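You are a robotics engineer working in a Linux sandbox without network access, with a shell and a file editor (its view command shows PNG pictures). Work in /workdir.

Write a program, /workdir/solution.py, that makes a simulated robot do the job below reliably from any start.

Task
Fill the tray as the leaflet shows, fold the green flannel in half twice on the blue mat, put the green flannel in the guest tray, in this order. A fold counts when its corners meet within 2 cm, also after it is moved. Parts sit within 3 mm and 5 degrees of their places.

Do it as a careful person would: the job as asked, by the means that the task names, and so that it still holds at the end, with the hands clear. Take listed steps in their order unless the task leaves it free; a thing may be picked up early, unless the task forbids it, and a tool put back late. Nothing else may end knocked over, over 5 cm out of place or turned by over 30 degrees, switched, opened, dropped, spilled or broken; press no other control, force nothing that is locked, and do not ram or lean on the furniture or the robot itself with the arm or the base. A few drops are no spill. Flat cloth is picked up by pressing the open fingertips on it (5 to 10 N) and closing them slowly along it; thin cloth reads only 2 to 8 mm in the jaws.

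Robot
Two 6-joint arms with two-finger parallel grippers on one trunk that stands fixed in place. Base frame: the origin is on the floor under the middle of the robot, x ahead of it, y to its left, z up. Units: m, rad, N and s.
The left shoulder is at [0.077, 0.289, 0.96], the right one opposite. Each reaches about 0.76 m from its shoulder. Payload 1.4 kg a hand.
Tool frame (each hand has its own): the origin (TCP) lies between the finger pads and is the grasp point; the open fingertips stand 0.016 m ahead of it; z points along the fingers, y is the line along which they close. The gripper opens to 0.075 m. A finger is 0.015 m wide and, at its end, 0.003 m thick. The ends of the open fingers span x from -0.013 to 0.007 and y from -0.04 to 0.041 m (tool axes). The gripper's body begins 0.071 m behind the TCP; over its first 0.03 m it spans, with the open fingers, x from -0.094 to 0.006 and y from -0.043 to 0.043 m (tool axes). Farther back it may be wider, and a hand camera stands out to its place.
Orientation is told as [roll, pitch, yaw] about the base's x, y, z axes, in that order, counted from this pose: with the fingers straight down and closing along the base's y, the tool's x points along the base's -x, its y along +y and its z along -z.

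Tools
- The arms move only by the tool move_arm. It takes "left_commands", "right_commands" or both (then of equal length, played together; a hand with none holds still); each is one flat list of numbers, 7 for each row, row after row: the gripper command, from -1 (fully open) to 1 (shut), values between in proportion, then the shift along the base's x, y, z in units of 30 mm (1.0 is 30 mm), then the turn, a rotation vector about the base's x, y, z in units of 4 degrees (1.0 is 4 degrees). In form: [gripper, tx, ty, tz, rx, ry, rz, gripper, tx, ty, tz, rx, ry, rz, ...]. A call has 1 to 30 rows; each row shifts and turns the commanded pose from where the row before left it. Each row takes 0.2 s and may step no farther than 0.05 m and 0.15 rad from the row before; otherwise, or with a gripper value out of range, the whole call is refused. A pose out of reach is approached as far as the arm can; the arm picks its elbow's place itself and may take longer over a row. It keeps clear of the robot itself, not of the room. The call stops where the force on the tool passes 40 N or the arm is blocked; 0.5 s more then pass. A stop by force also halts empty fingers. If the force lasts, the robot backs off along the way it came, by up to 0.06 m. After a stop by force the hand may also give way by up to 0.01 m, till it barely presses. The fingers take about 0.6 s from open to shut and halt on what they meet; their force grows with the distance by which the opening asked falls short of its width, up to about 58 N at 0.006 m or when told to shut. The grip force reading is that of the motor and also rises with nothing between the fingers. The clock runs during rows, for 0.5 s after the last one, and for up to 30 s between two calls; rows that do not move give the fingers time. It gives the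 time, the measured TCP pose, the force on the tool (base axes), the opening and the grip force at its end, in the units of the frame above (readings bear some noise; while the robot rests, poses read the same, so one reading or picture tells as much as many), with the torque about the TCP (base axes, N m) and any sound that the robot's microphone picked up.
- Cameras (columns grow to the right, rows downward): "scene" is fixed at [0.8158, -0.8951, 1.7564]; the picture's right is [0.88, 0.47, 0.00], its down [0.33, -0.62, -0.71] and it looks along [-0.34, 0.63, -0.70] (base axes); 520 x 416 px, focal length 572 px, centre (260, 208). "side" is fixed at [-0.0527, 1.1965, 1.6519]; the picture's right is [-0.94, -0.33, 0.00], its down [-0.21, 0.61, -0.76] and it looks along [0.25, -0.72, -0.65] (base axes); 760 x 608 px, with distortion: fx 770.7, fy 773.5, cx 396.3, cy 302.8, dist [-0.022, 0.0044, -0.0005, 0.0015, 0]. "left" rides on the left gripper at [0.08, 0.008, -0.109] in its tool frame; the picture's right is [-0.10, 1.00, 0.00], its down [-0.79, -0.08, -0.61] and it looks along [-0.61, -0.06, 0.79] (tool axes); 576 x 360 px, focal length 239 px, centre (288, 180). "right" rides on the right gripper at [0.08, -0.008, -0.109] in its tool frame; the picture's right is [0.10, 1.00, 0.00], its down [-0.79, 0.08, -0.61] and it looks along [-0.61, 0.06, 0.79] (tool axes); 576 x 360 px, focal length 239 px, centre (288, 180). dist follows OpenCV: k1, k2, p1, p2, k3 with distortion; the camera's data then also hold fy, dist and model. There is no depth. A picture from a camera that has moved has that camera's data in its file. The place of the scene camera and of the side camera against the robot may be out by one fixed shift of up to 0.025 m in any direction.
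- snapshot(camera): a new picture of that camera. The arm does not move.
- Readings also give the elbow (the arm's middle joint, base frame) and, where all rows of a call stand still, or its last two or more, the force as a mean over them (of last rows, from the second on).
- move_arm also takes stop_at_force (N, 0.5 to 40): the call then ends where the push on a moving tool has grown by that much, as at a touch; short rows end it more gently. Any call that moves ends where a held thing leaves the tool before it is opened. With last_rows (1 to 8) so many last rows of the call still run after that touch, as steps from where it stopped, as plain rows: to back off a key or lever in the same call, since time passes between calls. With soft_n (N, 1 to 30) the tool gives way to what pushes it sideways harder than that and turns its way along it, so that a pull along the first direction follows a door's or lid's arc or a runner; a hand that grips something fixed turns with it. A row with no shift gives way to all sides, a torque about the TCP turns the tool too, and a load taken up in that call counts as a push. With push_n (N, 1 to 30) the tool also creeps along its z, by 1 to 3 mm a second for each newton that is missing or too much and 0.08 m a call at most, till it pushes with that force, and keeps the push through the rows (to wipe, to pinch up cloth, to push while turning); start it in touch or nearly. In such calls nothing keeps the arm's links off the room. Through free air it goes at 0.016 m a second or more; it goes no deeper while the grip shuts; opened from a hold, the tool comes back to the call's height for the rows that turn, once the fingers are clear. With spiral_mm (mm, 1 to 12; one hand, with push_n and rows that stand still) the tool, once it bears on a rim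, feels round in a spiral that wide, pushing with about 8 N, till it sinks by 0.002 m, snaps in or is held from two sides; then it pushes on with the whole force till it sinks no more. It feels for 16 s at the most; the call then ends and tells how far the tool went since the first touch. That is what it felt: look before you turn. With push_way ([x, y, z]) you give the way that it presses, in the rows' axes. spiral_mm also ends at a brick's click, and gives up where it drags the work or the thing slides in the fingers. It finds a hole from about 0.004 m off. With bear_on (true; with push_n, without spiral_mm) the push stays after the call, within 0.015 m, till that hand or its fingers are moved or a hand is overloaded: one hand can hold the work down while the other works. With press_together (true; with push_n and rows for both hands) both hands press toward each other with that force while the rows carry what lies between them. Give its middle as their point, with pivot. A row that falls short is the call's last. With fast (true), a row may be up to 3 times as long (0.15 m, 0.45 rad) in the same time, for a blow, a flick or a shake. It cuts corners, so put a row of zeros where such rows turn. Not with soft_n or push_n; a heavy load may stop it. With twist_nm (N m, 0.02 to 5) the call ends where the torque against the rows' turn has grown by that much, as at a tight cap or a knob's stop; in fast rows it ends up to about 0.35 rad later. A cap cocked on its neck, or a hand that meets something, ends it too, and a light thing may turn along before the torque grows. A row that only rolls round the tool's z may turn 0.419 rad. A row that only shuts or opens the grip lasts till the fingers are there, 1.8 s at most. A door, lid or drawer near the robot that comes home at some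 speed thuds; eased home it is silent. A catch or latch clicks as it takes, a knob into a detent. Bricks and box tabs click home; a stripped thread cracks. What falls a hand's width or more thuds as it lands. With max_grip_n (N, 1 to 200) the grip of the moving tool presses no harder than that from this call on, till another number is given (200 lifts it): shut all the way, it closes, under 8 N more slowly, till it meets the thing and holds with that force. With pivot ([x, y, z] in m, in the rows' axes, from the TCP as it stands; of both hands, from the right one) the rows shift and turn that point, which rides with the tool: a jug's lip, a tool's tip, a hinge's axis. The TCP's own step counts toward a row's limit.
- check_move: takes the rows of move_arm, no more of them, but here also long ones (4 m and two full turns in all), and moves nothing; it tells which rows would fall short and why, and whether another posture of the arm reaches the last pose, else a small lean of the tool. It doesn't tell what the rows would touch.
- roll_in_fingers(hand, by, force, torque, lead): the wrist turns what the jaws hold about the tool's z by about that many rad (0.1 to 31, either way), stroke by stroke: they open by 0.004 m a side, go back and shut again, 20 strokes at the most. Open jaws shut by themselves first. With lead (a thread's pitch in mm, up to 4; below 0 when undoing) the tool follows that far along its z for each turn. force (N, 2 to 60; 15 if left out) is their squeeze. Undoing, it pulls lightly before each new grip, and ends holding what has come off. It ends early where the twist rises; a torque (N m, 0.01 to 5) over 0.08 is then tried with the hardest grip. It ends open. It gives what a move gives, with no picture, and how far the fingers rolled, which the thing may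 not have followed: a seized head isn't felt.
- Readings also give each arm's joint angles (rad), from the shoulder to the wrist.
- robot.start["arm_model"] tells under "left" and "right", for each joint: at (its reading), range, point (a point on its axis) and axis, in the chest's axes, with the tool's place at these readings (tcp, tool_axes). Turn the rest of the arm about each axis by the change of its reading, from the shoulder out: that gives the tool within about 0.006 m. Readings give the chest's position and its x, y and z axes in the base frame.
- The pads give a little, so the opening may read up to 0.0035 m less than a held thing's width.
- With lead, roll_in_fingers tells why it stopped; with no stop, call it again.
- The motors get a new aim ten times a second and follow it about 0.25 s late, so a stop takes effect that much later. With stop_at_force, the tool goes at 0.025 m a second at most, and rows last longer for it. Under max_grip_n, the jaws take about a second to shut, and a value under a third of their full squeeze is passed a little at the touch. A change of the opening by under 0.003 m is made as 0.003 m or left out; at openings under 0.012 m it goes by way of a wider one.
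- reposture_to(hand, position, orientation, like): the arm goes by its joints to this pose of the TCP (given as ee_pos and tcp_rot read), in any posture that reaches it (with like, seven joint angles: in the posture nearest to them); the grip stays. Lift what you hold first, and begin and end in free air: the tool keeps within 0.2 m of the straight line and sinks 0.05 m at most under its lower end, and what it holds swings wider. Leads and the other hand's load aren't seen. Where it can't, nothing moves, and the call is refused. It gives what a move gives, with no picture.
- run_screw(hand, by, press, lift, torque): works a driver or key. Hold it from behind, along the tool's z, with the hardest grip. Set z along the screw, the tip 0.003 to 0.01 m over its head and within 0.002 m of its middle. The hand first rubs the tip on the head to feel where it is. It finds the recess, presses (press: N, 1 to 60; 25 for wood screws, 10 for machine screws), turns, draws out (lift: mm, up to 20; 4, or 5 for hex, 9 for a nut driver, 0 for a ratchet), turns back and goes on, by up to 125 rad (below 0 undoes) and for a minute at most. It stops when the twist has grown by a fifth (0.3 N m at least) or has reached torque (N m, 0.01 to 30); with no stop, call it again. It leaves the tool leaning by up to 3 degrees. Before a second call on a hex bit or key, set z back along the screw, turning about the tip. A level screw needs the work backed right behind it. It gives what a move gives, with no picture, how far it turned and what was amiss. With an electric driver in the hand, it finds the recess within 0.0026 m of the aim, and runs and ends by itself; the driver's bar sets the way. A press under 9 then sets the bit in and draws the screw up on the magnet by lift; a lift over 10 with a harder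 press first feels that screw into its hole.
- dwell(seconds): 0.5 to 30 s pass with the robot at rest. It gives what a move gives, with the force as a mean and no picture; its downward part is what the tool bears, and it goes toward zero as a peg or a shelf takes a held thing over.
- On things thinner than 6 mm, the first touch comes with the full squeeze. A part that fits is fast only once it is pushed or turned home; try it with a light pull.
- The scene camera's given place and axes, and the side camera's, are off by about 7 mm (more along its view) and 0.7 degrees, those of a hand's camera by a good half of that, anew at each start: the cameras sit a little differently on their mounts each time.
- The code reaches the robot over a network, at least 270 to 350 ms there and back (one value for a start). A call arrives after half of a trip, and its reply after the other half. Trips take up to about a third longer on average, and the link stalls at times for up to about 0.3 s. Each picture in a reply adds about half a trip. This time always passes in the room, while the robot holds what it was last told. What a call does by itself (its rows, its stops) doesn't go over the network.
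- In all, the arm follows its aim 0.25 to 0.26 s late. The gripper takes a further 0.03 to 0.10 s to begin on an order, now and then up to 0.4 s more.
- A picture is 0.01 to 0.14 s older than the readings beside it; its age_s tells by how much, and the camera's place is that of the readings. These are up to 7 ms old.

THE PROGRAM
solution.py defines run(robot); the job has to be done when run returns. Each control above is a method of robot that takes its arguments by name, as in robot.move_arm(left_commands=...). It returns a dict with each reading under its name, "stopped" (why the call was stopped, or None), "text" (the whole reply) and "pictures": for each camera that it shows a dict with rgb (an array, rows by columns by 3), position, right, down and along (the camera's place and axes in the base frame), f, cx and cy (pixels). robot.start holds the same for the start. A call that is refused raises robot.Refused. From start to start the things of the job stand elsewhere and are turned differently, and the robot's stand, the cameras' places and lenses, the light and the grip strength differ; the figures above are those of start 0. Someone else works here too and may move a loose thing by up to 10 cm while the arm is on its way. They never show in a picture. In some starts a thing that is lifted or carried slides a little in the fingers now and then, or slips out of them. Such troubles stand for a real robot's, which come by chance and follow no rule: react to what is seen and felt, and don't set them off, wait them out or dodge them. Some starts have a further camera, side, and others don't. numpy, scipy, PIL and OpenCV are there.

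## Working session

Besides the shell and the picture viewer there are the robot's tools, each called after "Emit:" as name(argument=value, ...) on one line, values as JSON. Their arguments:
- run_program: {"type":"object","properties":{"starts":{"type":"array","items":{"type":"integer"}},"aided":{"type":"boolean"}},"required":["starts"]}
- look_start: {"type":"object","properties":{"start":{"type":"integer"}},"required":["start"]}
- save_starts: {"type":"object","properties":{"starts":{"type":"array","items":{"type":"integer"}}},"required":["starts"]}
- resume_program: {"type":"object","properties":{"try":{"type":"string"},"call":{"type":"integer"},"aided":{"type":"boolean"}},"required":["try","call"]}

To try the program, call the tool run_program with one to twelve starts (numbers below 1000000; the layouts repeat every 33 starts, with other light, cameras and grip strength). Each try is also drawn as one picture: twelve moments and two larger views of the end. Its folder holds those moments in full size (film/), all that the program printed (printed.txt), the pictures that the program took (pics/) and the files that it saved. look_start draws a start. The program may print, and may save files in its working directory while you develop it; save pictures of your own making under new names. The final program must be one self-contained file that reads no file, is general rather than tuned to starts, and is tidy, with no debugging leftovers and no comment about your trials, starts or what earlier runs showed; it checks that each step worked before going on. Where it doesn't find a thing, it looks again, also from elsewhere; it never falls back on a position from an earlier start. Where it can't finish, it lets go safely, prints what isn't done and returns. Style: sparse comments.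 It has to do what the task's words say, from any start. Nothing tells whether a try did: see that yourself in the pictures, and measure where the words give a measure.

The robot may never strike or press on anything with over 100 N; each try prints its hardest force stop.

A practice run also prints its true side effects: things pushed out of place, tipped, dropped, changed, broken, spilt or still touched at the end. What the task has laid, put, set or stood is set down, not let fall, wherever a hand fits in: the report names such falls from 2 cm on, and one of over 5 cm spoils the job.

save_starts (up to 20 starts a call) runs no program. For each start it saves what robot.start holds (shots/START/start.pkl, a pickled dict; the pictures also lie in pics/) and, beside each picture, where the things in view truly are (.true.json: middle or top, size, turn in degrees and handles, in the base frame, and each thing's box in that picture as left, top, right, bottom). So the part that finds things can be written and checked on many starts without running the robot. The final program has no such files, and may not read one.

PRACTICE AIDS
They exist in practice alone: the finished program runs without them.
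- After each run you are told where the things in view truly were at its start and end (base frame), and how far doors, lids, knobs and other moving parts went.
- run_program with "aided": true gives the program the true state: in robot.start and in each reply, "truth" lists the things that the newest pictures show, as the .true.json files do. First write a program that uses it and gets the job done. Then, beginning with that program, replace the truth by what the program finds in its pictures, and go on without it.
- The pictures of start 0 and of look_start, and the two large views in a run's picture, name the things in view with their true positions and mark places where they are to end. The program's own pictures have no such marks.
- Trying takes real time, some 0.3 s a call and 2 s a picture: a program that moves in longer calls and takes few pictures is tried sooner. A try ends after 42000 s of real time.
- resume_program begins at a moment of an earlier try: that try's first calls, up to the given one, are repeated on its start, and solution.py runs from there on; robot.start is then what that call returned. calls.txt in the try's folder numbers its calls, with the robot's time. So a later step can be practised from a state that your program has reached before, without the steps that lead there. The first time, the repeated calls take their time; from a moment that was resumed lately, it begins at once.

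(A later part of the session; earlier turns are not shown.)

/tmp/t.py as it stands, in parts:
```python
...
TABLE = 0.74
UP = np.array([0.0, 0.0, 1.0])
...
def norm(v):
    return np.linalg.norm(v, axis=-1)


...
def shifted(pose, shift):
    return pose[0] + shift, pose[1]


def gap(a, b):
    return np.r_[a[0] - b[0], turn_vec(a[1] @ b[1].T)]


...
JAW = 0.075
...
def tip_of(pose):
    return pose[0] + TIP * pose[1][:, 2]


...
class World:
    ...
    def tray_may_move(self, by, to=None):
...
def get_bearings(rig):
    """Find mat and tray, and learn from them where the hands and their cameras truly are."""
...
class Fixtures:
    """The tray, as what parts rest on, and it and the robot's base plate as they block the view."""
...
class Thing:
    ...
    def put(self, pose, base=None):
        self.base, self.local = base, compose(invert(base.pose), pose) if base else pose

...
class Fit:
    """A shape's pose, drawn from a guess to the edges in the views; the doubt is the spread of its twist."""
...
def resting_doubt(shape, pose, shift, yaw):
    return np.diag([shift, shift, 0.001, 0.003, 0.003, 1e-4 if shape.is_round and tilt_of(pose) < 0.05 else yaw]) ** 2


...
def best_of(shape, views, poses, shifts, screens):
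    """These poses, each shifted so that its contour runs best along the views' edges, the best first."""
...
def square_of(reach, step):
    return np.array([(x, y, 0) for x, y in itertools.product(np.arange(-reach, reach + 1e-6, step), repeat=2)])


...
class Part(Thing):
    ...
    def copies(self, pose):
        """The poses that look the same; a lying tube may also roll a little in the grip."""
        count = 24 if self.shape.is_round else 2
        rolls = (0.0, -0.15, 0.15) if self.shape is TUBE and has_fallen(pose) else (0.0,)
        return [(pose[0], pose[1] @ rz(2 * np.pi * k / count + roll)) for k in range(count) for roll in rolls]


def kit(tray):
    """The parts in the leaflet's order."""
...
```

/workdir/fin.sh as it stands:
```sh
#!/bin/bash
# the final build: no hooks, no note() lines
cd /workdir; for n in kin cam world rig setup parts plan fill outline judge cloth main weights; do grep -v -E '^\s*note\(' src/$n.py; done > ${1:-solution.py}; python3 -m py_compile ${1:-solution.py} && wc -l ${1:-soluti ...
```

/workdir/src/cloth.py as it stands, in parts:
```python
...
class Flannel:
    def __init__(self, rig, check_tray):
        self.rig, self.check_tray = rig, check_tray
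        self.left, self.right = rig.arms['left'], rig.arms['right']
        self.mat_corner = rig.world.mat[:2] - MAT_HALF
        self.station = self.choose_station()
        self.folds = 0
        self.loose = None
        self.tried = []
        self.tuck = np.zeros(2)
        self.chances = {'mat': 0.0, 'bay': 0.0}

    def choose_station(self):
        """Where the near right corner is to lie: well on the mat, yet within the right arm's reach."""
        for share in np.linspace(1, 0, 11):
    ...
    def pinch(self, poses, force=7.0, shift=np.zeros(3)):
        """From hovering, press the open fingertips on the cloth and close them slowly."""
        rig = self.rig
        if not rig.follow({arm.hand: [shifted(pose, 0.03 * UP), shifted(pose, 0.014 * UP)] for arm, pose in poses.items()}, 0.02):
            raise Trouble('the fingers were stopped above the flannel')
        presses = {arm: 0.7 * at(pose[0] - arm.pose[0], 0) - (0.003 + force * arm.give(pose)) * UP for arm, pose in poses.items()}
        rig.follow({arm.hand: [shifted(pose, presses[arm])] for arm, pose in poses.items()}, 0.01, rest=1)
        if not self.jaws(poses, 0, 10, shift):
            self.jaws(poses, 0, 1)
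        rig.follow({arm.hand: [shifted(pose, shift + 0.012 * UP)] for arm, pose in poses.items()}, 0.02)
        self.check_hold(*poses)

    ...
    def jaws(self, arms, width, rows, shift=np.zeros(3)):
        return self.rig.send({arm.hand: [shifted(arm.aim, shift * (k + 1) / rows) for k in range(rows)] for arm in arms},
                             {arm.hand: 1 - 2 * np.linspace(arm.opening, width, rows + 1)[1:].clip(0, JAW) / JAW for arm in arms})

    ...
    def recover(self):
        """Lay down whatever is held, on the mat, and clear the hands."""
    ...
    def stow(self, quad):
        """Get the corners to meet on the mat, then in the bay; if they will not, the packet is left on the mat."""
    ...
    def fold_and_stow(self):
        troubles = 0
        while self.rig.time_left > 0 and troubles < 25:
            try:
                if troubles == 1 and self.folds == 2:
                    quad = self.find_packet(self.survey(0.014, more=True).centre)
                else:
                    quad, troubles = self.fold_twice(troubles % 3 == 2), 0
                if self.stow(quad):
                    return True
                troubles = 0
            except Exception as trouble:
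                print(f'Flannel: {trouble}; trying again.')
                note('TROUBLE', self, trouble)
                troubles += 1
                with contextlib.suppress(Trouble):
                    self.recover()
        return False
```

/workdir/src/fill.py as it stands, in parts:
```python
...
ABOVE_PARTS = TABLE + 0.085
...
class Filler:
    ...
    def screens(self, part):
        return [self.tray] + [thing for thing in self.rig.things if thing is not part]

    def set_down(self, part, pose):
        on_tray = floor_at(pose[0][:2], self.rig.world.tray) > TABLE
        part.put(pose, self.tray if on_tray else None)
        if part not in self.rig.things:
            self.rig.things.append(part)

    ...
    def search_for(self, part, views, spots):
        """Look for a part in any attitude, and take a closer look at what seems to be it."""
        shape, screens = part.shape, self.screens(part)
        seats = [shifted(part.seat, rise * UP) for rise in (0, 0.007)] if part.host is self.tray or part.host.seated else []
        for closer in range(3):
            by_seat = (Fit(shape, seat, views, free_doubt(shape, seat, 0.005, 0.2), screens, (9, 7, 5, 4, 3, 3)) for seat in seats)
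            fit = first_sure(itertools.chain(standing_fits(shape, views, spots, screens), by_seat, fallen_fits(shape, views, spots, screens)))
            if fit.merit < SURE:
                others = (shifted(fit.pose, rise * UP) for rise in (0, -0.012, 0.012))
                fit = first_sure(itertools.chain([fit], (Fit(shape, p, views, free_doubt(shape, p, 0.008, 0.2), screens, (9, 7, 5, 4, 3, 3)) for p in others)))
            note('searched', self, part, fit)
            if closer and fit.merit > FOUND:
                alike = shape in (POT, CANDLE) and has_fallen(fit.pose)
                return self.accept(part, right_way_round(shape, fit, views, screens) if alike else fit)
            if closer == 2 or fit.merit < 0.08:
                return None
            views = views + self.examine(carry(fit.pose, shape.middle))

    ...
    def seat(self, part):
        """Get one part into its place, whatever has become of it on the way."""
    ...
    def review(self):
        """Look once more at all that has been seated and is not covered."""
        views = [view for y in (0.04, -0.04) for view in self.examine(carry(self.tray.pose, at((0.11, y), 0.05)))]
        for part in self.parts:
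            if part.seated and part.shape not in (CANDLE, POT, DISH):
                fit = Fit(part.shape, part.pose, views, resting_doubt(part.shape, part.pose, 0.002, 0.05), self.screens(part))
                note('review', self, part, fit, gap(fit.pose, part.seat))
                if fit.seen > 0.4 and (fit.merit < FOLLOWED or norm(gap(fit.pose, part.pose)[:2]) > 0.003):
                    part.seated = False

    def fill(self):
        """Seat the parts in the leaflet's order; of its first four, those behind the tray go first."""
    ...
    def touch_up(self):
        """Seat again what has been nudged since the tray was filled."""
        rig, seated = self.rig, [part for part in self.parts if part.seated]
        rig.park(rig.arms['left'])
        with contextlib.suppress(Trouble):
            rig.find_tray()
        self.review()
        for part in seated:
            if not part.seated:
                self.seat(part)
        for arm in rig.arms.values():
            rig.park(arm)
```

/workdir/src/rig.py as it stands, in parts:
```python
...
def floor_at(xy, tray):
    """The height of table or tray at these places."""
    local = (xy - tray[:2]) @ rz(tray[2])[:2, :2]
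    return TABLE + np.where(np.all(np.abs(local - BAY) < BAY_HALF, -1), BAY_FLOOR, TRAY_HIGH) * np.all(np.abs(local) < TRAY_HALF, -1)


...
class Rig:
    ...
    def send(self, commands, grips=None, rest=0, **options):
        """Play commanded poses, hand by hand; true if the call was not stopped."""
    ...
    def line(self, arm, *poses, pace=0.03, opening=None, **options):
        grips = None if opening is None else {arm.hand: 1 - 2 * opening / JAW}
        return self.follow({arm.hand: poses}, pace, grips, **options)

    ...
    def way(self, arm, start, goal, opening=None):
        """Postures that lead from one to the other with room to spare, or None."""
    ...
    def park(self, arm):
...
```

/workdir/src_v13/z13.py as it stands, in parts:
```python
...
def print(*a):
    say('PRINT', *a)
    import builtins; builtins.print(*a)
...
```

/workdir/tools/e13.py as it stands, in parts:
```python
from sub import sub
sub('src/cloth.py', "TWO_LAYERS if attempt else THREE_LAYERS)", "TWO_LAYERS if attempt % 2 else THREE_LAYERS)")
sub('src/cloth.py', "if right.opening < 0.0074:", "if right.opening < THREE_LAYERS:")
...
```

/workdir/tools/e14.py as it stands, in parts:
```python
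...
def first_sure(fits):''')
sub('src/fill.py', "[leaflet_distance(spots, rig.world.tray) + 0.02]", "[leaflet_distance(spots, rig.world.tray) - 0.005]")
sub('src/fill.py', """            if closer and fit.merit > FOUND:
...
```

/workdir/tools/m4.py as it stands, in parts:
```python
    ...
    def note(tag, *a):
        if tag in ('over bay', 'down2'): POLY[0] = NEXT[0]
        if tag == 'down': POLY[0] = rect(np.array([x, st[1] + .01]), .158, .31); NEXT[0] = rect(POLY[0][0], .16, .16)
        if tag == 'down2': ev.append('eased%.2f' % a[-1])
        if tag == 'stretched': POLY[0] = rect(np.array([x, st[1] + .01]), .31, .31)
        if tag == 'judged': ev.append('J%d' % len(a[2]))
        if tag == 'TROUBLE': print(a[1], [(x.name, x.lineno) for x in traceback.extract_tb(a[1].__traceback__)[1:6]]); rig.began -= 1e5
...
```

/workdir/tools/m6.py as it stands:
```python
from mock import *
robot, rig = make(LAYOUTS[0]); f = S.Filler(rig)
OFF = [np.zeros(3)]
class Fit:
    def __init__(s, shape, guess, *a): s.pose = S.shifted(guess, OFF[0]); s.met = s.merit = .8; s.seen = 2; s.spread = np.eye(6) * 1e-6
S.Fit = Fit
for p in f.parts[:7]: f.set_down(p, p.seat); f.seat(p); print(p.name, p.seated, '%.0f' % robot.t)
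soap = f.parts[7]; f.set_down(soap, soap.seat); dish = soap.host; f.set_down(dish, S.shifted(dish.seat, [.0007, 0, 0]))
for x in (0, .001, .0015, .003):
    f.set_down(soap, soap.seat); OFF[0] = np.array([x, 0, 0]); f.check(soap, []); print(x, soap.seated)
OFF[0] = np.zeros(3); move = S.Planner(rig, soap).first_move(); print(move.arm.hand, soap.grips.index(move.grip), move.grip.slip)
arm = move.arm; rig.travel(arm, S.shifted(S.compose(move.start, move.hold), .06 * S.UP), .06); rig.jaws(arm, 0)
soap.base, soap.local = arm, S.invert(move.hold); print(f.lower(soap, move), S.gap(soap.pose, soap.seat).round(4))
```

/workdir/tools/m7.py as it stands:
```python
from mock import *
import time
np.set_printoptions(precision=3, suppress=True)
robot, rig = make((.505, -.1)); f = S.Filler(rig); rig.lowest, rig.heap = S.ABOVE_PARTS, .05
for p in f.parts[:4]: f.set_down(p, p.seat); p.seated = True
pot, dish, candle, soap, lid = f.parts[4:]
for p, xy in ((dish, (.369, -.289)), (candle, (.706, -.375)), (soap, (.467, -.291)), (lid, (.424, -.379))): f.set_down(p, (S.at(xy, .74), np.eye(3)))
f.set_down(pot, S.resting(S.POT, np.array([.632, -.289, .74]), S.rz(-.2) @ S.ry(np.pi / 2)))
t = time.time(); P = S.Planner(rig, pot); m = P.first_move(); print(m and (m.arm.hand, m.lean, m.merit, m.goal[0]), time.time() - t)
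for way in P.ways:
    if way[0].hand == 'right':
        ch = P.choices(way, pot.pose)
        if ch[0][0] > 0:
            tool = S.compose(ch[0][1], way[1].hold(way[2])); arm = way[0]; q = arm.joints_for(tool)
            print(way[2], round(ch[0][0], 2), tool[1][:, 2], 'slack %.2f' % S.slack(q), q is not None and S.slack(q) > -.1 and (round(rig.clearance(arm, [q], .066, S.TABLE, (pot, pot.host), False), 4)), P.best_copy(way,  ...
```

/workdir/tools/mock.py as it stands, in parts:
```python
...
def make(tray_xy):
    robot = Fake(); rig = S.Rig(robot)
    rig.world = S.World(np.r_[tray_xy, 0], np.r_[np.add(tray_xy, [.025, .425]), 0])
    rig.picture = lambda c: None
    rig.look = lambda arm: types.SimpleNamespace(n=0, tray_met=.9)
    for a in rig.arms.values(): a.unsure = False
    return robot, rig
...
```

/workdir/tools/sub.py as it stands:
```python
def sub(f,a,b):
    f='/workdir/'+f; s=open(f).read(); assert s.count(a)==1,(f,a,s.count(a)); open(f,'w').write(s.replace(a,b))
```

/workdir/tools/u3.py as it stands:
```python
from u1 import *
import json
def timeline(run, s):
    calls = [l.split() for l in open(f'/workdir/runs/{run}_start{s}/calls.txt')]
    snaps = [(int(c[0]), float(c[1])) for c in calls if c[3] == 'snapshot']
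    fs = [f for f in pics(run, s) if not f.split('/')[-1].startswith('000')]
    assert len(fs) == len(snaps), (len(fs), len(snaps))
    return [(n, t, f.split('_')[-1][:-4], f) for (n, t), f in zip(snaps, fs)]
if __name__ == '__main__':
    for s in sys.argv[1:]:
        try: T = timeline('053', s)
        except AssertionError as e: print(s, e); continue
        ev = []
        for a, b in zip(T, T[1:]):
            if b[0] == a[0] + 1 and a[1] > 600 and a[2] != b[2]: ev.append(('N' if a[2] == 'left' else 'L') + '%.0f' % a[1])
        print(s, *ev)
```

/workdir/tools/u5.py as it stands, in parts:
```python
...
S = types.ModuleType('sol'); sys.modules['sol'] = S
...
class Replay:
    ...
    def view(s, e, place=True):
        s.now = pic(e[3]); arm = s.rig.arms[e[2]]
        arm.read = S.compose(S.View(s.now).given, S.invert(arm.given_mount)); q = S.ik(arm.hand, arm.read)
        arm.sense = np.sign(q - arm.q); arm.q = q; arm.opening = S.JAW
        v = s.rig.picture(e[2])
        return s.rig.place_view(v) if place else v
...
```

```bash
cd /workdir/tools && cat > e_v14b.py <<'EOF'
from sub import sub
sub('src/fill.py', """        rig, seated = self.rig, [part for part in self.parts if part.seated]
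        rig.park(rig.arms['left'])""", """        rig = self.rig
        rig.park(rig.arms['left'])""")
sub('src/fill.py', """        for part in seated:
            if not part.seated:
                self.seat(part)
        for arm""", """        for part in self.parts:
            if not part.seated:
                self.seat(part)
        for arm""")
EOF
python e_v14b.py; cd ..; cat > src/main.py <<'EOF'


# ---------------------------------------------------------------- the job

def clear_hands(rig):
    """Set down what is still held, and take the hands out of the way."""
    for arm in rig.arms.values():
        with contextlib.suppress(Trouble):
            if arm.grip > 0.99:
                tip = tip_of(arm.pose)
                rig.line(arm, shifted(arm.pose, (floor_at(tip[:2], rig.world.tray) + 0.02 - tip[2]) * UP), pace=0.01, stop_at_force=12)
                rig.jaws(arm, min(arm.opening + 0.02, JAW), 3)
        arm.load = np.zeros((0, 4))
        with contextlib.suppress(Trouble):
            rig.park(arm)


def tend_tray(rig, work):
    """Do some work on the tray's parts, with the hands kept high meanwhile; true if it got through."""
    rig.lowest, rig.heap = ABOVE_PARTS, 0.05
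    troubles = 0
    while troubles < 3:
        try:
            work()
            break
        except Exception as trouble:
            print(f'Tray: {trouble}.')
            troubles += 1
            clear_hands(rig)
    rig.lowest, rig.heap = TABLE, 0.0
    rig.send({hand: [arm.aim] for hand, arm in rig.arms.items()}, max_grip_n=200)
    return troubles < 3


def left_undone(filler, flannel):
    undone = [f'the {part.name} is not in its place' for part in filler.parts if not part.seated] if filler else ['the tray is not filled']
    if not flannel or not flannel.stowed:
        undone.append('the flannel does not lie folded in the tray')
    elif min(flannel.chances.values()) < 0.6:
        undone.append("the flannel's corners may be over 2 cm apart")
    return undone


def run(robot):
    rig, filler, flannel = Rig(robot), None, None
    try:
        get_bearings(rig)
        filler = Filler(rig)
        if tend_tray(rig, filler.fill):
            flannel = Flannel(rig, lambda: tend_tray(rig, filler.touch_up))
            flannel.fold_and_stow()
    except Exception as trouble:
        print(f'Stopped: {trouble}.')
    if rig.world:
        clear_hands(rig)
    undone = left_undone(filler, flannel)
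    print('Not done: ' + '; '.join(undone) + '.' if undone else 'Done.')
EOF
cd tools; cat > e_v14c.py <<'EOF'
from sub import sub
sub('src/cloth.py', """        self.chances = {'mat': 0.0, 'bay': 0.0}

    def choose_station""", """        self.chances = {'mat': 0.0, 'bay': 0.0}
        self.stowed = False

    def choose_station""")
sub('src/cloth.py', """        while self.rig.time_left > 0 and troubles < 25:""", """        while not self.stowed and self.rig.time_left > 0 and troubles < 25:""")
sub('src/cloth.py', """                if self.stow(quad):
                    return True
                troubles = 0
""", """                self.stowed, troubles = self.stow(quad), 0
""")
sub('src/cloth.py', """                    self.recover()
        return False""", """                    self.recover()""")
EOF
python e_v14c.py; cd ..; tail -22 src/cloth.py; ls; ls runs 2>/dev/null | tail -5; cat src/dev.py | head -60
```

```text
            quad = self.move_packet(quad, True)
        quad, met = self.neaten(quad)
        if not met:
            self.chances['mat'] = 0.0
            self.move_packet(quad, False)
        return met

    def fold_and_stow(self):
        troubles = 0
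        while not self.stowed and self.rig.time_left > 0 and troubles < 25:
            try:
                if troubles == 1 and self.folds == 2:
                    quad = self.find_packet(self.survey(0.014, more=True).centre)
                else:
                    quad, troubles = self.fold_twice(troubles % 3 == 2), 0
                self.stowed, troubles = self.stow(quad), 0
            except Exception as trouble:
                print(f'Flannel: {trouble}; trying again.')
                note('TROUBLE', self, trouble)
                troubles += 1
                with contextlib.suppress(Trouble):
                    self.recover()
__pycache__
fin.sh
final_v12.py
final_v13_test.py
mk.sh
net
pics
runs
shots
solution.py
src
src_v1
src_v10
src_v11
src_v12
src_v13
src_v2
src_v3
src_v4
src_v5
src_v6
src_v7
src_v8
src_v9
start0
tools
twin
v
058_start250
058_start253
058_start256
058_start259
058_start262


# ---- development hooks
import pickle, time, traceback, atexit
np.set_printoptions(precision=4, suppress=True, linewidth=170)
LOG = []
def say(*a):
    with open('say.txt', 'a') as f: f.write(' '.join(map(str, (f'[{DEV["n"]} {DEV["t"]:.0f}s]',) + a)) + '\n')
DEV = dict(n=0, t=0.0, truth=None, views=0)
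_call, _picture, _place = Rig.call, Rig.picture, Rig.place_view
def call_(self, control, **kw):
    r = _call(self, control, **kw); DEV['n'] += 1; DEV['t'] = r['t']; DEV['text'] = r['text']
    if r['stopped'] or 'out of reach' in r['text']:
        say('STOP', r['stopped'], [l for l in r['text'].split('\n') if 'reach' in l or 'sound' in l or 'heard' in l], {h: tip_of(a.pose).round(3) for h, a in self.arms.items() if a.grip > .9})
    return r
class Spy:
    def __init__(s, robot): s.r = robot; s.start = robot.start; s.Refused = robot.Refused; DEV['truth'] = robot.start.get('truth')
    def __getattr__(s, n): return getattr(s.r, n)
    def snapshot(s, camera):
        r = s.r.snapshot(camera=camera); DEV['n'] += 1; DEV['truth'] = r.get('truth'); return r
def picture_(self, camera):
    v = _picture(self, camera); v.n = DEV['n']; v.truth = DEV['truth']; v.camera = camera
    if camera not in self.arms: keep(v)
    return v
def keep(v):
    d = {k: w for k, w in v.__dict__.items() if k not in ('colour', 'light', 'blue', 'rgb', 'free', 'hues', 'maps')}
    d['png'] = cv2.imencode('.png', v.rgb)[1]
    with open('views.pkl', 'ab') as f: pickle.dump(d, f)
def place_(self, v):
    _place(self, v); v.world = (self.world.tray.copy(), self.world.mat.copy()); v.cast = np.median(self.casts[v.camera], 0) if self.casts.get(v.camera) else np.zeros(2); keep(v); return v
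Rig.call, Rig.picture, Rig.place_view = call_, picture_, place_
def true_of(name):
    return next((t for t in DEV['truth'] or [] if t['name'] == name and 'centre' in t), None)
_run = run
def run(robot):
    t = time.process_time()
    try: _run(Spy(robot))
    except Exception:
        say(traceback.format_exc())
    say('cpu', time.process_time() - t)

def rebuild(name): return object.__new__(globals()[name])
class Saver(pickle.Pickler):
    def persistent_id(s, o):
        if isinstance(o, type) and globals().get(o.__name__) is o and o.__module__ == Rig.__module__: return o.__name__
        for n in ('TUBE', 'DISH', 'SOAP', 'POT', 'CANDLE', 'LID'):
            if o is globals().get(n, s): return n
        if isinstance(o, Spy): return 'robot'
def save_rig(rig, extra=None):
    with open(f'rig_{DEV["n"]}.pkl', 'wb') as f: Saver(f).dump((rig, extra, DEV['n']))
def load_rig(robot, path):
    u = type('U', (pickle.Unpickler,), {'persistent_load': lambda s, n: robot if n == 'robot' else globals()[n]})(open(path, 'rb'))
    rig, extra, DEV['n'] = u.load()
    return rig, extra
def mine(rig, p):
    """true point -> my frame"""
    t = DEV['tray']
    return np.asarray(p, float) + at(rig.world.tray[:2] - t[:2], 0)
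```

```bash
cd /workdir && grep -l "review" runs/*/say.txt | wc -l; grep -h "review" runs/04[5-9]*/say.txt runs/05*/say.txt 2>/dev/null | head -8 | cut -c1-260; grep -h "review" runs/*/say.txt | wc -l
```

```text
36
[465 927s] review green bottle m0.77 c0.90 s2.7 err(-0,-0,0) (-1.0,-1.3,0.1|0.0,-0.0,-60.0)
[465 927s] review orange bottle m0.77 c0.67 s2.6 err(-1,-0,1) (-1.6,-0.3,0.6|-0.0,0.0,-45.0)
[465 927s] review pink bottle m0.79 c0.87 s2.7 err(-1,-0,1) (-0.5,-0.1,0.6|0.0,0.0,-45.0)
[465 927s] review toothpaste m0.72 c0.95 s2.6 err(-0,-0,0)0 (-1.4,0.9,0.0|0.0,0.0,-179.6)
[465 927s] review pot m0.56 c0.38 s1.2 err(-0,1,1) (-0.0,1.5,-0.0|-0.0,-0.0,-90.0)
[465 927s] review dish m0.73 c0.62 s2.9 err(-0,-0,0)-0 (-0.3,0.8,0.1|0.1,0.0,179.8)
[465 927s] review soap m0.66 c0.96 s2.8 err(-1,-1,0)-0 (-2.2,0.3,0.4|-0.0,-0.0,-0.1)
[465 927s] review lid m0.76 c0.99 s3.5 err(-0,-0,1) (-0.6,1.3,-0.3|0.0,-0.0,30.0)
236
```

```bash
cd /workdir && cat tools/u5.py && cat tools/mock.py && cat tools/m4.py && cat tools/m9.py | head -14
```

```text
# offline replay of the judge on an unaided run: u5.py RUN starts...
from u3 import *
import types, pickle
S = types.ModuleType('sol'); sys.modules['sol'] = S
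import os
exec(compile(open(os.environ.get('SOL', '/workdir/solution.py')).read(), 'sol.py', 'exec'), S.__dict__)
def pic(f):
    d = json.load(open(f[:-4] + '.json')); d['rgb'] = cv2.imread(f)[..., ::-1]; return d
class Replay:
    def __init__(s, run, start):
        s.start = pickle.load(open(f'/workdir/shots/{start}/start.pkl', 'rb')); s.T = timeline(run, start)
        rig = s.rig = S.Rig(s)
        fixed = [S.View(pic(f)) for n, t, c, f in s.T[:2] if c not in S.SIDE]
        scans = [(S.scan_table(v, False, (0.45, 0.0), (0.25, 0.3)), S.scan_table(v, True, (0.47, 0.35), (0.25, 0.4))) for v in fixed]
        (tray, _), (mat, _) = max(scans, key=lambda scan: scan[0][1] + scan[1][1]); rig.world = S.World(tray, mat)
        for k, e in enumerate(s.T[len(fixed):len(fixed) + 10]):
            v = s.view(e, False); arm = rig.arms[e[2]]
            if k % 5 == 0: arm.mount = S.fit_mount([v, S.View(s.start['pictures'][e[2]])], arm.given_mount)
            rig.place_view(v)
        fx = S.Fixtures(rig.world)
        for part in S.kit(fx): part.put(part.seat, fx); rig.things.append(part)
    def snapshot(s, camera): return dict(pictures={camera: s.now})
    def view(s, e, place=True):
        s.now = pic(e[3]); arm = s.rig.arms[e[2]]
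        arm.read = S.compose(S.View(s.now).given, S.invert(arm.given_mount)); q = S.ik(arm.hand, arm.read)
        arm.sense = np.sign(q - arm.q); arm.q = q; arm.opening = S.JAW
        v = s.rig.picture(e[2])
        return s.rig.place_view(v) if place else v
if __name__ == '__main__':
    from r053 import D
    out = {}
    for st in sys.argv[2:]:
        R = Replay(sys.argv[1], st); rig = R.rig; rig.world.tray_may_move(0.003)
        V = [R.view(e) for e in R.T[-14:]]
        near = [v for v in V[-4:] if v.pose[0][2] < 1.03]
        C, (x, y, yaw), *_ = D[int(st)]
        C = S.carry(S.flat_pose(rig.world.tray), (np.array(C) - [x, y, .74]) @ S.rz(np.radians(yaw + 90)) + S.at(S.BAY, 0)); C = C[np.argsort(C[:, 2])]
        k = len(V) - len(near)
        quad = np.roll(S.Outline(rig.world, V[k - 2:k], 0.022).quad(), 1, 0); inward = S.unit(quad[2] - quad[0])
        draws = S.layer_corners(near, quad[0], inward, .748, 2); X = draws[..., :2]; gaps = S.norm(X[:, :, None] - X[:, None]).max((1, 2)) * 1e3
        M = draws.mean(0); o = S.at(quad[0], .748)
        print(st, len(near), 'true %.1f est %.1f P20 %.2f P19 %.2f P18 %.2f' % (S.norm(C[:, None, :2] - C[:, :2]).max() * 1e3, np.median(gaps), (gaps < 20).mean(), (gaps < 19).mean(), (gaps < 18).mean()), (S.sides_of(quad) * 1e3).round(), '\n    est', ((M - o) * 1e3).round().tolist(), 'sd', (S.norm(X.std(0)) * 1e3).round(1), '\n   true', ((C - o) * 1e3).round().tolist(), flush=True)
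        out[st] = dict(views=[dict(rgb=v.rgb, mask=v.free, pose=v.pose, focal=v.focal, centre=v.centre) for v in near], C=C, quad=quad)
    pickle.dump(out, open(f'/workdir/net/ends_{sys.argv[1]}.pkl', 'wb'))
"""kinematic stand-in for the robot, to catch errors and reach problems offline"""
import sys, os, pickle, types, numpy as np
os.makedirs('/tmp/mock', exist_ok=True); os.chdir('/tmp/mock')
if os.path.exists('say.txt'): os.remove('say.txt')
S = types.ModuleType('sol'); sys.modules['sol'] = S
exec(compile(open('/workdir/solution.py').read(), '/workdir/solution.py', 'exec'), S.__dict__)
from scipy.spatial.transform import Rotation as Rot
class Fake:
    class Refused(Exception): pass
    def __init__(s):
        s.pose = {h: S.PARKED[h] for h in S.SIDE}; s.open = {h: .075 for h in S.SIDE}; s.t = 0; s.trace = []
        s.start = pickle.load(open('/workdir/shots/0/start.pkl', 'rb')); s.start.update(s.reply())
    def reply(s):
        r = dict(t=s.t, stopped=None, text='')
        for h, (p, R) in s.pose.items():
            q = S.ik(h, (p, R)); assert q is not None, 'out of reach'
            r.update({h + '_joint angles': np.insert(q, 2, 0), h + '_ee_pos': p, h + '_tcp_rot': Rot.from_matrix(R @ S.DOWN).as_euler('xyz'),
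                      h + '_opening': s.open[h], h + '_contact_force': [0, 0, 0]})
        return r
    def move_arm(s, left_commands=None, right_commands=None, **kw):
        n = len(left_commands or right_commands) // 7
        for k in range(n):
            for h, c in (('left', left_commands), ('right', right_commands)):
                if c:
                    row = np.array(c[7 * k:7 * k + 7]); assert abs(row[0]) <= 1, row
                    s.pose[h] = S.nudged(s.pose[h], row[1:] * np.repeat([.03, np.radians(4)], 3)); s.open[h] = max(.075 * (1 - row[0]) / 2, .004)
            s.trace.append((dict(s.pose), dict(s.open)))
        s.t += .2 * n + .9
        return s.reply()
    def reposture_to(s, hand, position, orientation): return s.reply()
    def dwell(s, seconds): s.t += seconds; return s.reply()
def make(tray_xy):
    robot = Fake(); rig = S.Rig(robot)
    rig.world = S.World(np.r_[tray_xy, 0], np.r_[np.add(tray_xy, [.025, .425]), 0])
    rig.picture = lambda c: None
    rig.look = lambda arm: types.SimpleNamespace(n=0, tray_met=.9)
    for a in rig.arms.values(): a.unsure = False
    return robot, rig
LAYOUTS = [(.455, 0), (.455, .1), (.505, .05), (.355, .05), (.355, -.1), (.505, -.1), (.405, .1), (.355, .1)]
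exec(open('/workdir/tools/m1.py').read().split('for L in')[0])
for L in [LAYOUTS[int(a)] for a in sys.argv[1:]] or LAYOUTS:
    robot, rig = make(L); tray = S.Fixtures(rig.world)
    for part in S.kit(tray): part.put(part.seat, tray); rig.things.append(part)
    f = S.Flannel(rig); st = f.station; NEXT = [None]; ev = []
    x = max(f.mat_corner[0] + 0.035, 0.316) + .015
    bay = np.add(L, S.BAY); mat = np.maximum(st + [.1, .12], [.4, 0])
    def note(tag, *a):
        if tag in ('over bay', 'down2'): POLY[0] = NEXT[0]
        if tag == 'down': POLY[0] = rect(np.array([x, st[1] + .01]), .158, .31); NEXT[0] = rect(POLY[0][0], .16, .16)
        if tag == 'down2': ev.append('eased%.2f' % a[-1])
        if tag == 'stretched': POLY[0] = rect(np.array([x, st[1] + .01]), .31, .31)
        if tag == 'judged': ev.append('J%d' % len(a[2]))
        if tag == 'TROUBLE': print(a[1], [(x.name, x.lineno) for x in traceback.extract_tb(a[1].__traceback__)[1:6]]); rig.began -= 1e5
    S.note = note; S.print = lambda *a: 0
    gaps = iter([.004, .023, .01, .0205, .05, .004, .01, .01])
    S.layer_corners = lambda views, corner, inward, floor, folds: np.r_[corner, floor] + np.array([[[0, 0, .003], [0, 0, .009], [0, 0, .015], [next(gaps), 0, .02]]] * 9)
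    mp = f.move_packet
    def move_packet(q, to_bay):
        NEXT[0] = rect(bay - [.08, .085], .16, .16) if to_bay else rect(mat - [.073, .08], .16, .16); ev.append('>' + 'mb'[to_bay]); return mp(q, to_bay)
    f.move_packet = move_packet
    ft = rig.find_tray; rig.find_tray = lambda: (ft(), ev.append('TRAY'))
    bo = f.back_off
    def back_off(paths, pace):
        ev.append('room' + '/'.join(''.join('01'[bool(f.has_room(arm, [p]))] for p in poses) for arm, poses in paths.items())); bo(paths, pace)
    f.back_off = back_off
    POLY[0] = rect(st + [0.0, 0.01], .31, .31)
    r = f.fold_and_stow(); S.clear_hands(rig); print(L, r, '%.0fs' % robot.t, *ev)
from mock import *
import json
np.set_printoptions(precision=3, suppress=True, linewidth=200)
trays = {}
for s in range(33):
    T = json.load(open(f'/workdir/shots/{s}/pics/000_scene.true.json')); T = T if isinstance(T, list) else T['things']
    trays.setdefault(tuple(next(t for t in T if 'tray' in t['name'] and 'centre' in t)['centre'][:2]), []).append(s)
def setup(tray):
    robot, rig = make(tray); f = S.Filler(rig)
    for p in f.parts: f.set_down(p, p.seat); p.seated = True
    return robot, rig, f, S.Flannel(rig)
def motor_room(rig, arm, poses):
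    b = np.vstack([S.motor_balls(arm.hand, arm.joints_for(p)) for p in poses])
    return min([((t.distance(b[:, :3]) - b[:, 3]).min(), t.name[:4]) for t in rig.things] + [((S.tray_distance(b[:, :3], rig.world.tray) - b[:, 3]).min(), 'tray')])
```

```bash
cd /workdir && ./fin.sh && cat > tools/w18.py <<'EOF'
from u5 import *
for st in sys.argv[1:]:
    R = Replay('058', st); rig = R.rig; rig.world.tray_may_move(0.003)
    V = [R.view(e) for e in R.T[-7:]]
    fx = rig.things[0].base
    for part in rig.things:
        if part.shape in (S.CANDLE, S.POT, S.DISH): continue
        sc = [fx] + [t for t in rig.things if t is not part]
        fit = max((S.Fit(part.shape, p, V[:3], S.resting_doubt(part.shape, p, 0.002, 0.05), sc) for p in part.copies(part.pose)[:2]), key=lambda f: f.merit)
        print(st, ''.join(v.hand[0] for v in V[:3]), part.name, 'merit %.2f seen %.1f' % (fit.merit, fit.seen), (S.gap(fit.pose, part.pose)[:2] * 1e3).round(1))
EOF
cd tools && timeout 300 python w18.py 241 253 250 2>&1 | tail -22; grep -h "review" ../runs/*/say.txt | grep -v -E "review (pot|dish)" | sed -E 's/.*review ([a-z ]+) m([0-9.]+) .*/\2 \1/' | sort | head -8; grep -n "^FOUND\|^SURE\|FOLLOWED =" ../src/*.py
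```

```text
3338 solution.py
241 rll green bottle merit 0.64 seen 1.0 [ 0.8 -1.1]
241 rll orange bottle merit 0.78 seen 1.0 [ 1.6 -0.5]
241 rll pink bottle merit 0.88 seen 1.1 [ 1.  -0.4]
241 rll toothpaste merit 0.79 seen 2.3 [ 1.4 -0.6]
241 rll soap merit 0.19 seen 1.4 [-0.1  0.1]
241 rll lid merit 0.73 seen 2.6 [ 0.9 -0.1]
253 rll green bottle merit 0.83 seen 0.7 [-1.2  0.3]
253 rll orange bottle merit 0.70 seen 0.9 [-0.9  0.5]
253 rll pink bottle merit 0.87 seen 1.4 [ 0.6 -0. ]
253 rll toothpaste merit 0.83 seen 2.3 [ 0.4 -0.1]
253 rll soap merit 0.46 seen 0.7 [-0.5  0.1]
253 rll lid merit 0.79 seen 2.8 [-1.  -1.5]
250 rll green bottle merit 0.76 seen 1.4 [ 1.1 -0.3]
250 rll orange bottle merit 0.56 seen 0.7 [1.3 0. ]
250 rll pink bottle merit 0.63 seen 0.8 [0.8 0.3]
250 rll toothpaste merit 0.65 seen 2.1 [ 1.4 -0. ]
250 rll soap merit 0.62 seen 1.7 [ 1.1 -0.3]
250 rll lid merit 0.67 seen 2.4 [ 0.3 -0. ]
0.41 soap
0.52 lid
0.52 lid
0.52 toothpaste
0.53 soap
0.56 orange bottle
0.57 pink bottle
0.57 pink bottle
../src/parts.py:5:SURE, FOUND, FOLLOWED = 0.5, 0.38, 0.16
```

```bash
cd /workdir && sed -n '/^class Fit/,/^def standing_fits/p' src/parts.py | head -150; grep -h -i -A3 "soap" runs/058_start241/printed.txt | head; ls runs/058_start241 | head
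```

```text
class Fit:
    """A shape's pose, drawn from a guess to the edges in the views; the doubt is the spread of its twist."""

    def __init__(self, shape, guess, views, doubt, screens=(), reaches=(6, 4, 3, 2, 2)):
        info, twist, self.pose = np.linalg.inv(doubt), np.zeros(6), guess
        self.met = self.outline_met = self.colour = self.seen = 0.0
        for reach in reaches:
            sights = [s for s in (Sight(view, shape, self.pose, screens) for view in views) if len(s.points) > max(10, 0.2 * s.full)]
            if not sights:
                return
            for sight in sights:
                sight.find(self.pose, reach)
            trust = np.concatenate([sight.trust for sight in sights])
            for scale in (reach / 2, reach / 3, reach / 4):
                miss, J = map(np.concatenate, zip(*(sight.misfit(self.pose) for sight in sights)))
                weight = trust * edge_weights(miss, scale)
                twist = twist + np.linalg.solve(J.T * weight @ J + info, J.T @ (weight * miss) - info @ twist)
                self.pose = nudged(guess, twist)
        self.spread = np.linalg.inv(J.T * weight @ J + info)
        self.seen = sum(len(sight.points) / sight.full for sight in sights)
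        hits, on_outline = trust * np.exp(-miss ** 2), np.concatenate([sight.pieces >= 0 for sight in sights])
        self.met, self.outline_met = hits.mean(), hits @ on_outline / max(on_outline.sum(), 1)
        shades = []
        for sight, piece in itertools.product(sights, shape.pieces):
            core = carry(self.pose, piece.core)
            hues = sample(sight.view.hues, sight.view.project(core))[sight.shown(core, screens)]
            shades += [np.max([likeness_in_shade(hues, p.colour, shape.labelled and piece is shape.pieces[0]) for p in shape.pieces], 0)]
        self.colour = np.concatenate(shades + [[0]]).mean()

    @property
    def merit(self):
        return self.met * self.colour * min(1.0, 0.5 + self.seen)


def tilt_of(pose):
    return np.arccos(min(1.0, pose[1][2, 2]))


def resting_doubt(shape, pose, shift, yaw):
    return np.diag([shift, shift, 0.001, 0.003, 0.003, 1e-4 if shape.is_round and tilt_of(pose) < 0.05 else yaw]) ** 2


def free_doubt(shape, pose, shift, swing):
    """The doubt of a part that may be shifted, and swung about its middle, in any way."""
    axes = pose[1].T * [[swing], [swing], [1e-4 if shape.is_round else swing]]
    twists = np.vstack([np.eye(3, 6) * shift, np.c_[cross(axes, -pose[1] @ shape.middle), axes]])
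    return twists.T @ twists


def likeness_map(view, colour):
    if colour not in view.maps:
        view.maps[colour] = likeness(view.hues, colour).astype(np.float32)
    return view.maps[colour]


def grain_of(view):
    """For each pixel the direction of its edge as a doubled angle, short where there is none."""
    if 'grain' not in view.maps:
        logs = np.log(view.colour)
        g = slopes(np.dstack([logs.mean(2), 2 * (logs - logs.mean(2, keepdims=True))]), 0.8)
        gx, gy = g[..., :4], g[..., 4:]
        tensor = cv2.GaussianBlur(np.dstack([(gx * gx - gy * gy).sum(2), 2 * (gx * gy).sum(2), (gx * gx + gy * gy).sum(2)]), (0, 0), 0.7)
        view.maps['grain'] = tensor[..., :2] / (tensor[..., 2:] + np.float32(0.02 ** 2))
    return view.maps['grain']


def along_grain(view, uv, normals):
    nx, ny = np.moveaxis(normals, -1, 0)
    return (sample(grain_of(view), uv) * np.stack([nx * nx - ny * ny, 2 * nx * ny], -1)).sum(-1)


def likely_spots(shape, views, spots, screens):
    """The spots where the views best show the shape's colours and rims, the likeliest first."""
    total, count = np.zeros(len(spots)), np.zeros(len(spots))
    around = ring(1000 * shape.height, 1000 * shape.radius + 6)[::5]
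    for view in views:
        maps = {piece.colour: likeness_map(view, piece.colour) for piece in shape.pieces}
        middles = spots + shape.middle
        shown = view.sees(view.project(middles), 6) & (view.local(middles)[:, 2] > 0.05)
        for screen in screens:
            shown[shown] = ~screen.hides(middles[shown], view.pose[0])
        count[shown] += 1
        shown &= np.max([sample(cv2.dilate(m, np.ones((7, 7))), view.project(middles)) for m in maps.values()], 0) > 0.3
        if not shown.any():
            continue

        def pixels(points):
            return view.project(spots[shown, None] + points)

        total[shown] += np.mean([sample(maps[p.colour], pixels(p.core[::3] * [0.7, 0.7, 1])).mean(1) for p in shape.pieces], 0)
        total[shown] -= 0.4 * sample(maps[shape.pieces[-1].colour], pixels(around)).mean(1)
        for rim in shape.rims[:shape.is_round]:
            uv = pixels(rim[::2])
            total[shown] += 2 * along_grain(view, uv, unit(np.roll(uv, 1, 1) - np.roll(uv, -1, 1))[..., ::-1] * [1, -1]).mean(1)
    score = total / (count + 0.7)
    for _ in range(4):
        best = spots[score.argmax()]
        yield best
        score[norm(spots - best) < 0.015] = -1


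def best_of(shape, views, poses, shifts, screens):
    """These poses, each shifted so that its contour runs best along the views' edges, the best first."""
    scores = np.zeros((len(poses), len(shifts)))
    for score, pose in zip(scores, poses):
        count = 10
        for sight in (Sight(view, shape, pose, screens) for view in views):
            if len(sight.points) > 10:
                every = max(2, len(sight.points) // 50)
                normals = sight.normals[::every]
                uv = sight.view.project(carry(pose, sight.points[::every]) + shifts[:, None])
                score += along_grain(sight.view, uv, normals).sum(1)
                for k, piece in enumerate(shape.pieces):
                    own = sight.pieces[::every] == k
                    if own.any():
                        score += 0.5 * sample(likeness_map(sight.view, piece.colour), uv[:, own] - 3 * normals[own]).sum(1)
                count += uv.shape[1]
        score /= count
    return [shifted(poses[k], shifts[scores[k].argmax()]) for k in np.argsort(-scores.max(1))]


def square_of(reach, step):
    return np.array([(x, y, 0) for x, y in itertools.product(np.arange(-reach, reach + 1e-6, step), repeat=2)])


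def resting(shape, spot, R):
    """The pose with this attitude whose middle is over the spot and whose lowest point is level with it."""
    return at(spot[:2] - (R @ shape.middle)[:2], spot[2] - (shape.points @ R[2]).min()), R


def standing_fits(shape, views, spots, screens):
calls.txt
film
film.png
pics
printed.txt
solution.py
```

```bash
cd /workdir && cat > tools/w18.py <<'EOF'
from u5 import *
for st in sys.argv[1:]:
    R = Replay('058', st); rig = R.rig; rig.world.tray_may_move(0.003)
    V = [R.view(e) for e in R.T[-7:-4]]
    fx = rig.things[0].base; line = st + ' ' + ''.join(v.hand[0] for v in V)
    for part in rig.things:
        if part.shape in (S.CANDLE, S.POT, S.DISH): continue
        sc = [fx] + [t for t in rig.things if t is not part]
        guess = S.best_of(part.shape, V, [part.pose], S.square_of(0.009, 0.001), sc)[0]
        fits = [S.Fit(part.shape, p, V, S.resting_doubt(part.shape, p, 0.002, 0.05), sc) for p in (part.pose, guess)]
        line += ' | %s ' % part.name[:4] + ' '.join('%.2f/%.1f' % (fit.merit, S.norm(S.gap(fit.pose, part.pose)[:2]) * 1e3) for fit in fits)
    print(line, flush=True)
EOF
cd tools && (timeout 500 python w18.py 241 235 238 244 247 > /tmp/a1.txt 2>&1 & timeout 500 python w18.py 253 250 256 259 262 > /tmp/a2.txt 2>&1; wait); cat /tmp/a1.txt /tmp/a2.txt | cut -c1-220; ls ../shots | tr '\n' ' ' | cut -c1-600
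```

```text
241 rll | gree 0.65/0.7 0.65/1.2 | oran 0.76/1.3 0.80/2.7 | pink 0.87/1.0 0.88/1.3 | toot 0.79/1.3 0.80/1.6 | soap 0.19/0.5 0.81/6.0 | lid 0.73/0.9 0.73/0.9
235 rll | gree 0.74/0.8 0.76/2.4 | oran 0.76/0.3 0.58/4.1 | pink 0.68/1.4 0.72/3.2 | toot 0.78/1.5 0.65/5.2 | soap 0.71/0.4 0.61/1.9 | lid 0.86/1.5 0.86/1.6
238 rll | gree 0.72/1.1 0.70/3.8 | oran 0.71/1.2 0.71/1.5 | pink 0.65/2.0 0.69/3.1 | toot 0.59/0.7 0.58/0.8 | soap 0.50/1.4 0.54/2.0 | lid 0.76/2.3 0.76/2.6
244 rll | gree 0.71/0.2 0.71/1.0 | oran 0.74/0.5 0.74/1.0 | pink 0.82/1.4 0.82/1.7 | toot 0.73/1.3 0.73/1.9 | soap 0.66/1.8 0.49/1.9 | lid 0.83/0.7 0.83/0.9
247 lll | gree 0.41/0.4 0.33/3.0 | oran 0.00/0.0 0.00/12.6 | pink 0.78/1.5 0.78/3.9 | toot 0.78/2.5 0.78/2.6 | soap 0.56/1.1 0.84/3.3 | lid 0.75/2.2 0.74/2.7
253 rll | gree 0.84/0.7 0.81/1.3 | oran 0.71/0.9 0.69/1.1 | pink 0.85/1.4 0.87/2.2 | toot 0.82/1.3 0.82/2.1 | soap 0.45/0.7 0.78/5.9 | lid 0.78/0.7 0.78/0.8
250 rll | gree 0.76/0.7 0.76/1.1 | oran 0.57/1.3 0.64/2.5 | pink 0.69/1.6 0.73/3.7 | toot 0.65/1.3 0.66/1.6 | soap 0.63/0.7 0.61/1.8 | lid 0.68/1.1 0.67/1.3
256 rll | gree 0.78/2.3 0.79/2.6 | oran 0.37/2.0 0.33/3.4 | pink 0.57/0.9 0.61/1.5 | toot 0.66/1.7 0.65/2.8 | soap 0.70/2.9 0.54/3.7 | lid 0.67/2.6 0.67/2.8
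259 rll | gree 0.68/0.7 0.67/3.6 | oran 0.74/0.8 0.76/1.0 | pink 0.78/1.0 0.79/2.2 | toot 0.77/1.5 0.77/3.7 | soap 0.66/1.2 0.59/5.7 | lid 0.82/0.7 0.82/0.8
262 lll | gree 0.46/0.5 0.55/3.0 | oran 0.48/1.6 0.44/2.3 | pink 0.69/1.7 0.69/1.8 | toot 0.73/2.4 0.72/2.5 | soap 0.47/1.0 0.49/6.1 | lid 0.67/1.6 0.68/1.8
0 1 10 11 12 13 14 15 16 17 18 19 2 20 200 203 206 209 21 212 215 218 22 221 224 227 23 230 231 232 235 238 239 24 241 244 247 25 250 253 256 259 26 262 27 28 29 3 30 31 32 33 34 35 36 37 38 39 4 5 6 7 8 9 
```

```bash
cd /workdir/tools && cat > e_v14d.py <<'EOF'
from sub import sub
sub('src/fill.py', """                fit = Fit(part.shape, part.pose, views, resting_doubt(part.shape, part.pose, 0.002, 0.05), self.screens(part))
                note('review'""", """                shape, screens = part.shape, self.screens(part)
                guesses = part.pose, best_of(shape, views, [part.pose], square_of(0.009, 0.001), screens)[0]
                still, moved = (Fit(shape, pose, views, resting_doubt(shape, pose, 0.002, 0.05), screens) for pose in guesses)
                fit = moved if moved.merit > still.merit + 0.12 else still
                note('review'""")
sub('tools/m9.py', "S.Flannel(rig)", "S.Flannel(rig, lambda: S.tend_tray(rig, f.touch_up))")
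sub('tools/m4.py', """    robot, rig = make(L); tray = S.Fixtures(rig.world)
    for part in S.kit(tray): part.put(part.seat, tray); rig.things.append(part)
    f = S.Flannel(rig);""", """    robot, rig = make(L); filler = S.Filler(rig)
    for p in filler.parts: filler.set_down(p, p.seat); p.seated = True
    class Fit:
        def __init__(s, shape, guess, views, *a): s.pose = guess; s.met = s.merit = .8; s.seen = 2; s.spread = np.eye(6) * 1e-6; shape is S.SOAP and ev.append('V%d' % len(views))
    S.Fit = Fit; S.best_of = lambda shape, views, poses, *a: poses
    f = S.Flannel(rig, lambda: ev.append(S.tend_tray(rig, filler.touch_up)));""")
sub('tools/m4.py', "r = f.fold_and_stow(); S.clear_hands(rig); print(L, r,", "f.fold_and_stow(); S.clear_hands(rig); print(L, S.left_undone(filler, f),")
EOF
python e_v14d.py; cd ..; ./mk.sh setup parts plan fill outline judge cloth main weights z0 q0 z13 dev; cd tools; (timeout 550 python m4.py 0 1 2 3 > /tmp/a1.txt 2>&1 & timeout 550 python m4.py 4 5 6 7 > /tmp/a2.txt 2>&1; wait); cat /tmp/a1.txt /tmp/a2.txt | tail -30 | cut -c1-400
```

```text
3534 solution.py
(0.455, 0) [] 722s room111/111 eased0.10 room1111 J4 >m J4 TRAY V5 V5 True >b J4 >b J4 >m room111/111 eased0.10 room1111 J4 TRAY V5 V5 True >b J4
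(0.455, 0.1) [] 725s room111/111 eased0.00 room1111 J4 >m J3 TRAY V5 V5 True >b J4 >b J4 >m room111/111 eased0.00 room1111 J4 TRAY V5 V5 True >b J4
(0.505, 0.05) [] 720s room111/111 eased0.00 room1111 J4 >m J3 TRAY V5 V5 True >b J4 >b J4 >m room111/111 eased0.00 room1111 J4 TRAY V5 V5 True >b J4
(0.355, 0.05) [] 718s room111/111 eased0.30 room1111 J4 >m J3 TRAY V5 V5 True >b J4 >b J4 >m room111/111 eased0.30 room1111 J4 TRAY V5 V5 True >b J4
(0.355, -0.1) [] 688s room111/111 eased0.30 room1111 J4 >m J4 TRAY V4 V4 True >b J4 >b J4 >m room111/111 eased0.30 room1111 J4 TRAY V4 V4 True >b J4
(0.505, -0.1) [] 718s room111/111 eased0.00 room1111 J4 >m J4 TRAY V4 V4 True >b J4 >b J4 >m room111/111 eased0.00 room1111 J4 TRAY V4 V4 True >b J4
(0.405, 0.1) [] 720s room111/111 eased0.10 room1111 J4 >m J3 TRAY V5 V5 True >b J4 >b J4 >m room111/111 eased0.10 room1111 J4 TRAY V5 V5 True >b J4
(0.355, 0.1) [] 717s room111/111 eased0.30 room1111 J4 >m J3 TRAY V5 V5 True >b J3 >b J3 >m room111/111 eased0.30 room1111 J4 TRAY V5 V5 True >b J3
```

```bash
cd /workdir && ./fin.sh && python tools/unused.py solution.py; cat tools/g1.py | head -50; cd tools; timeout 200 python m6.py 2>&1 | tail -14; timeout 200 python m7.py 2>&1 | tail -12 | cut -c1-200
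```

```text
3341 solution.py
def run 2960
local best_of score 1369
default never overridden watching off_axis 1035
longest line 159
from env import *
use("kin","cam","world","rig","parts","plan")
import time
TN=dict(zip(['green bottle','orange bottle','pink bottle','toothpaste','dish','soap','pot','candle','lid'],['green mini bottle','orange mini bottle','pink mini bottle','mini toothpaste','teal dish','lilac soap','china pot','red votive candle','bamboo lid']))
def fake_rig(s):
    d=load(s); T=truth(s)
    class Robot:
        start=d
        class Refused(Exception): pass
    rig=Rig(Robot())
    rig.world=World(np.r_[np.array(T['blue mat']['top'][:2])-[.025,.425],0],np.r_[T['blue mat']['top'][:2],0])
    for h,a in rig.arms.items(): a.aim=a.read=PARKED[h]; a.q=ik(h,PARKED[h]); a.unsure=False
    return rig,T
if __name__=='__main__':
  for s in map(int,sys.argv[1:]):
    rig,T=fake_rig(s); tray=Fixtures(rig.world); parts=kit(tray); t=time.time(); out=[]
    if any(TN[p.name] not in T for p in parts): print(s,'missing',[p.name for p in parts if TN[p.name] not in T]); continue
    for p in parts: p.put((at(T[TN[p.name]]['centre'],TABLE),rz(np.radians(T[TN[p.name]]['yaw']))))
    rig.things=parts
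    for p in parts:
        o=p.name[:3]+':'
        for k in range(3):
            m=Planner(rig,p).first_move(k==0)
            if m is None: o+='NONE!!!(%.2f,%.2f)'%tuple(p.pose[0][:2]); p.put(p.seat); break
            o+='%s%d/%.1f=%d'%(m.arm.hand[0],p.grips.index(m.grip),m.lean,m.merit*100)+('!' if m.merit<.25 else '')+('' if m.seats else '>'); p.put(m.goal)
            if m.seats: break
        out.append(o)
    print(s,rig.world.tray[:2].round(2),'%.0fs'%(time.time()-t),' '.join(out),flush=True)
green bottle True 13
orange bottle True 27
pink bottle True 40
toothpaste True 68
pot True 81
dish True 109
candle True 122
0 True
0.001 True
0.0015 False
0.003 False
left 2 [0.0009 0.    ]
True [-1.0000e-03  0.0000e+00  1.3000e-03  3.0000e-04 -1.0000e-04  3.1416e+00]
1.2 0.78 [-0.355  0.072 -0.932] slack -1.00 False 0.0
1.3 0.81 [-0.262  0.053 -0.964] slack -1.00 False 0.0
1.4 0.84 [-0.167  0.034 -0.985] slack -1.00 False 0.0
1.5 0.87 [-0.069  0.014 -0.997] slack -1.00 False 0.0
1.6 0.9 [ 0.029 -0.006 -1.   ] slack -1.00 False 0.0
1.7 0.93 [ 0.126 -0.026 -0.992] slack -1.00 False 0.0
1.8 0.96 [ 0.223 -0.045 -0.974] slack -1.00 False 0.0
1.9 0.97 [ 0.317 -0.064 -0.946] slack -1.00 False 0.0
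2.0 0.94 [ 0.408 -0.083 -0.909] slack 0.17 0.0142 0.7419168342571768
2.1 0.91 [ 0.495 -0.1   -0.863] slack 0.31 0.0141 0.9110877509852272
2.2 0.88 [ 0.577 -0.117 -0.808] slack 0.42 0.014 0.88171455085587
2.3 0.85 [ 0.653 -0.132 -0.746] slack 0.50 0.014 0.8523443165109047
```

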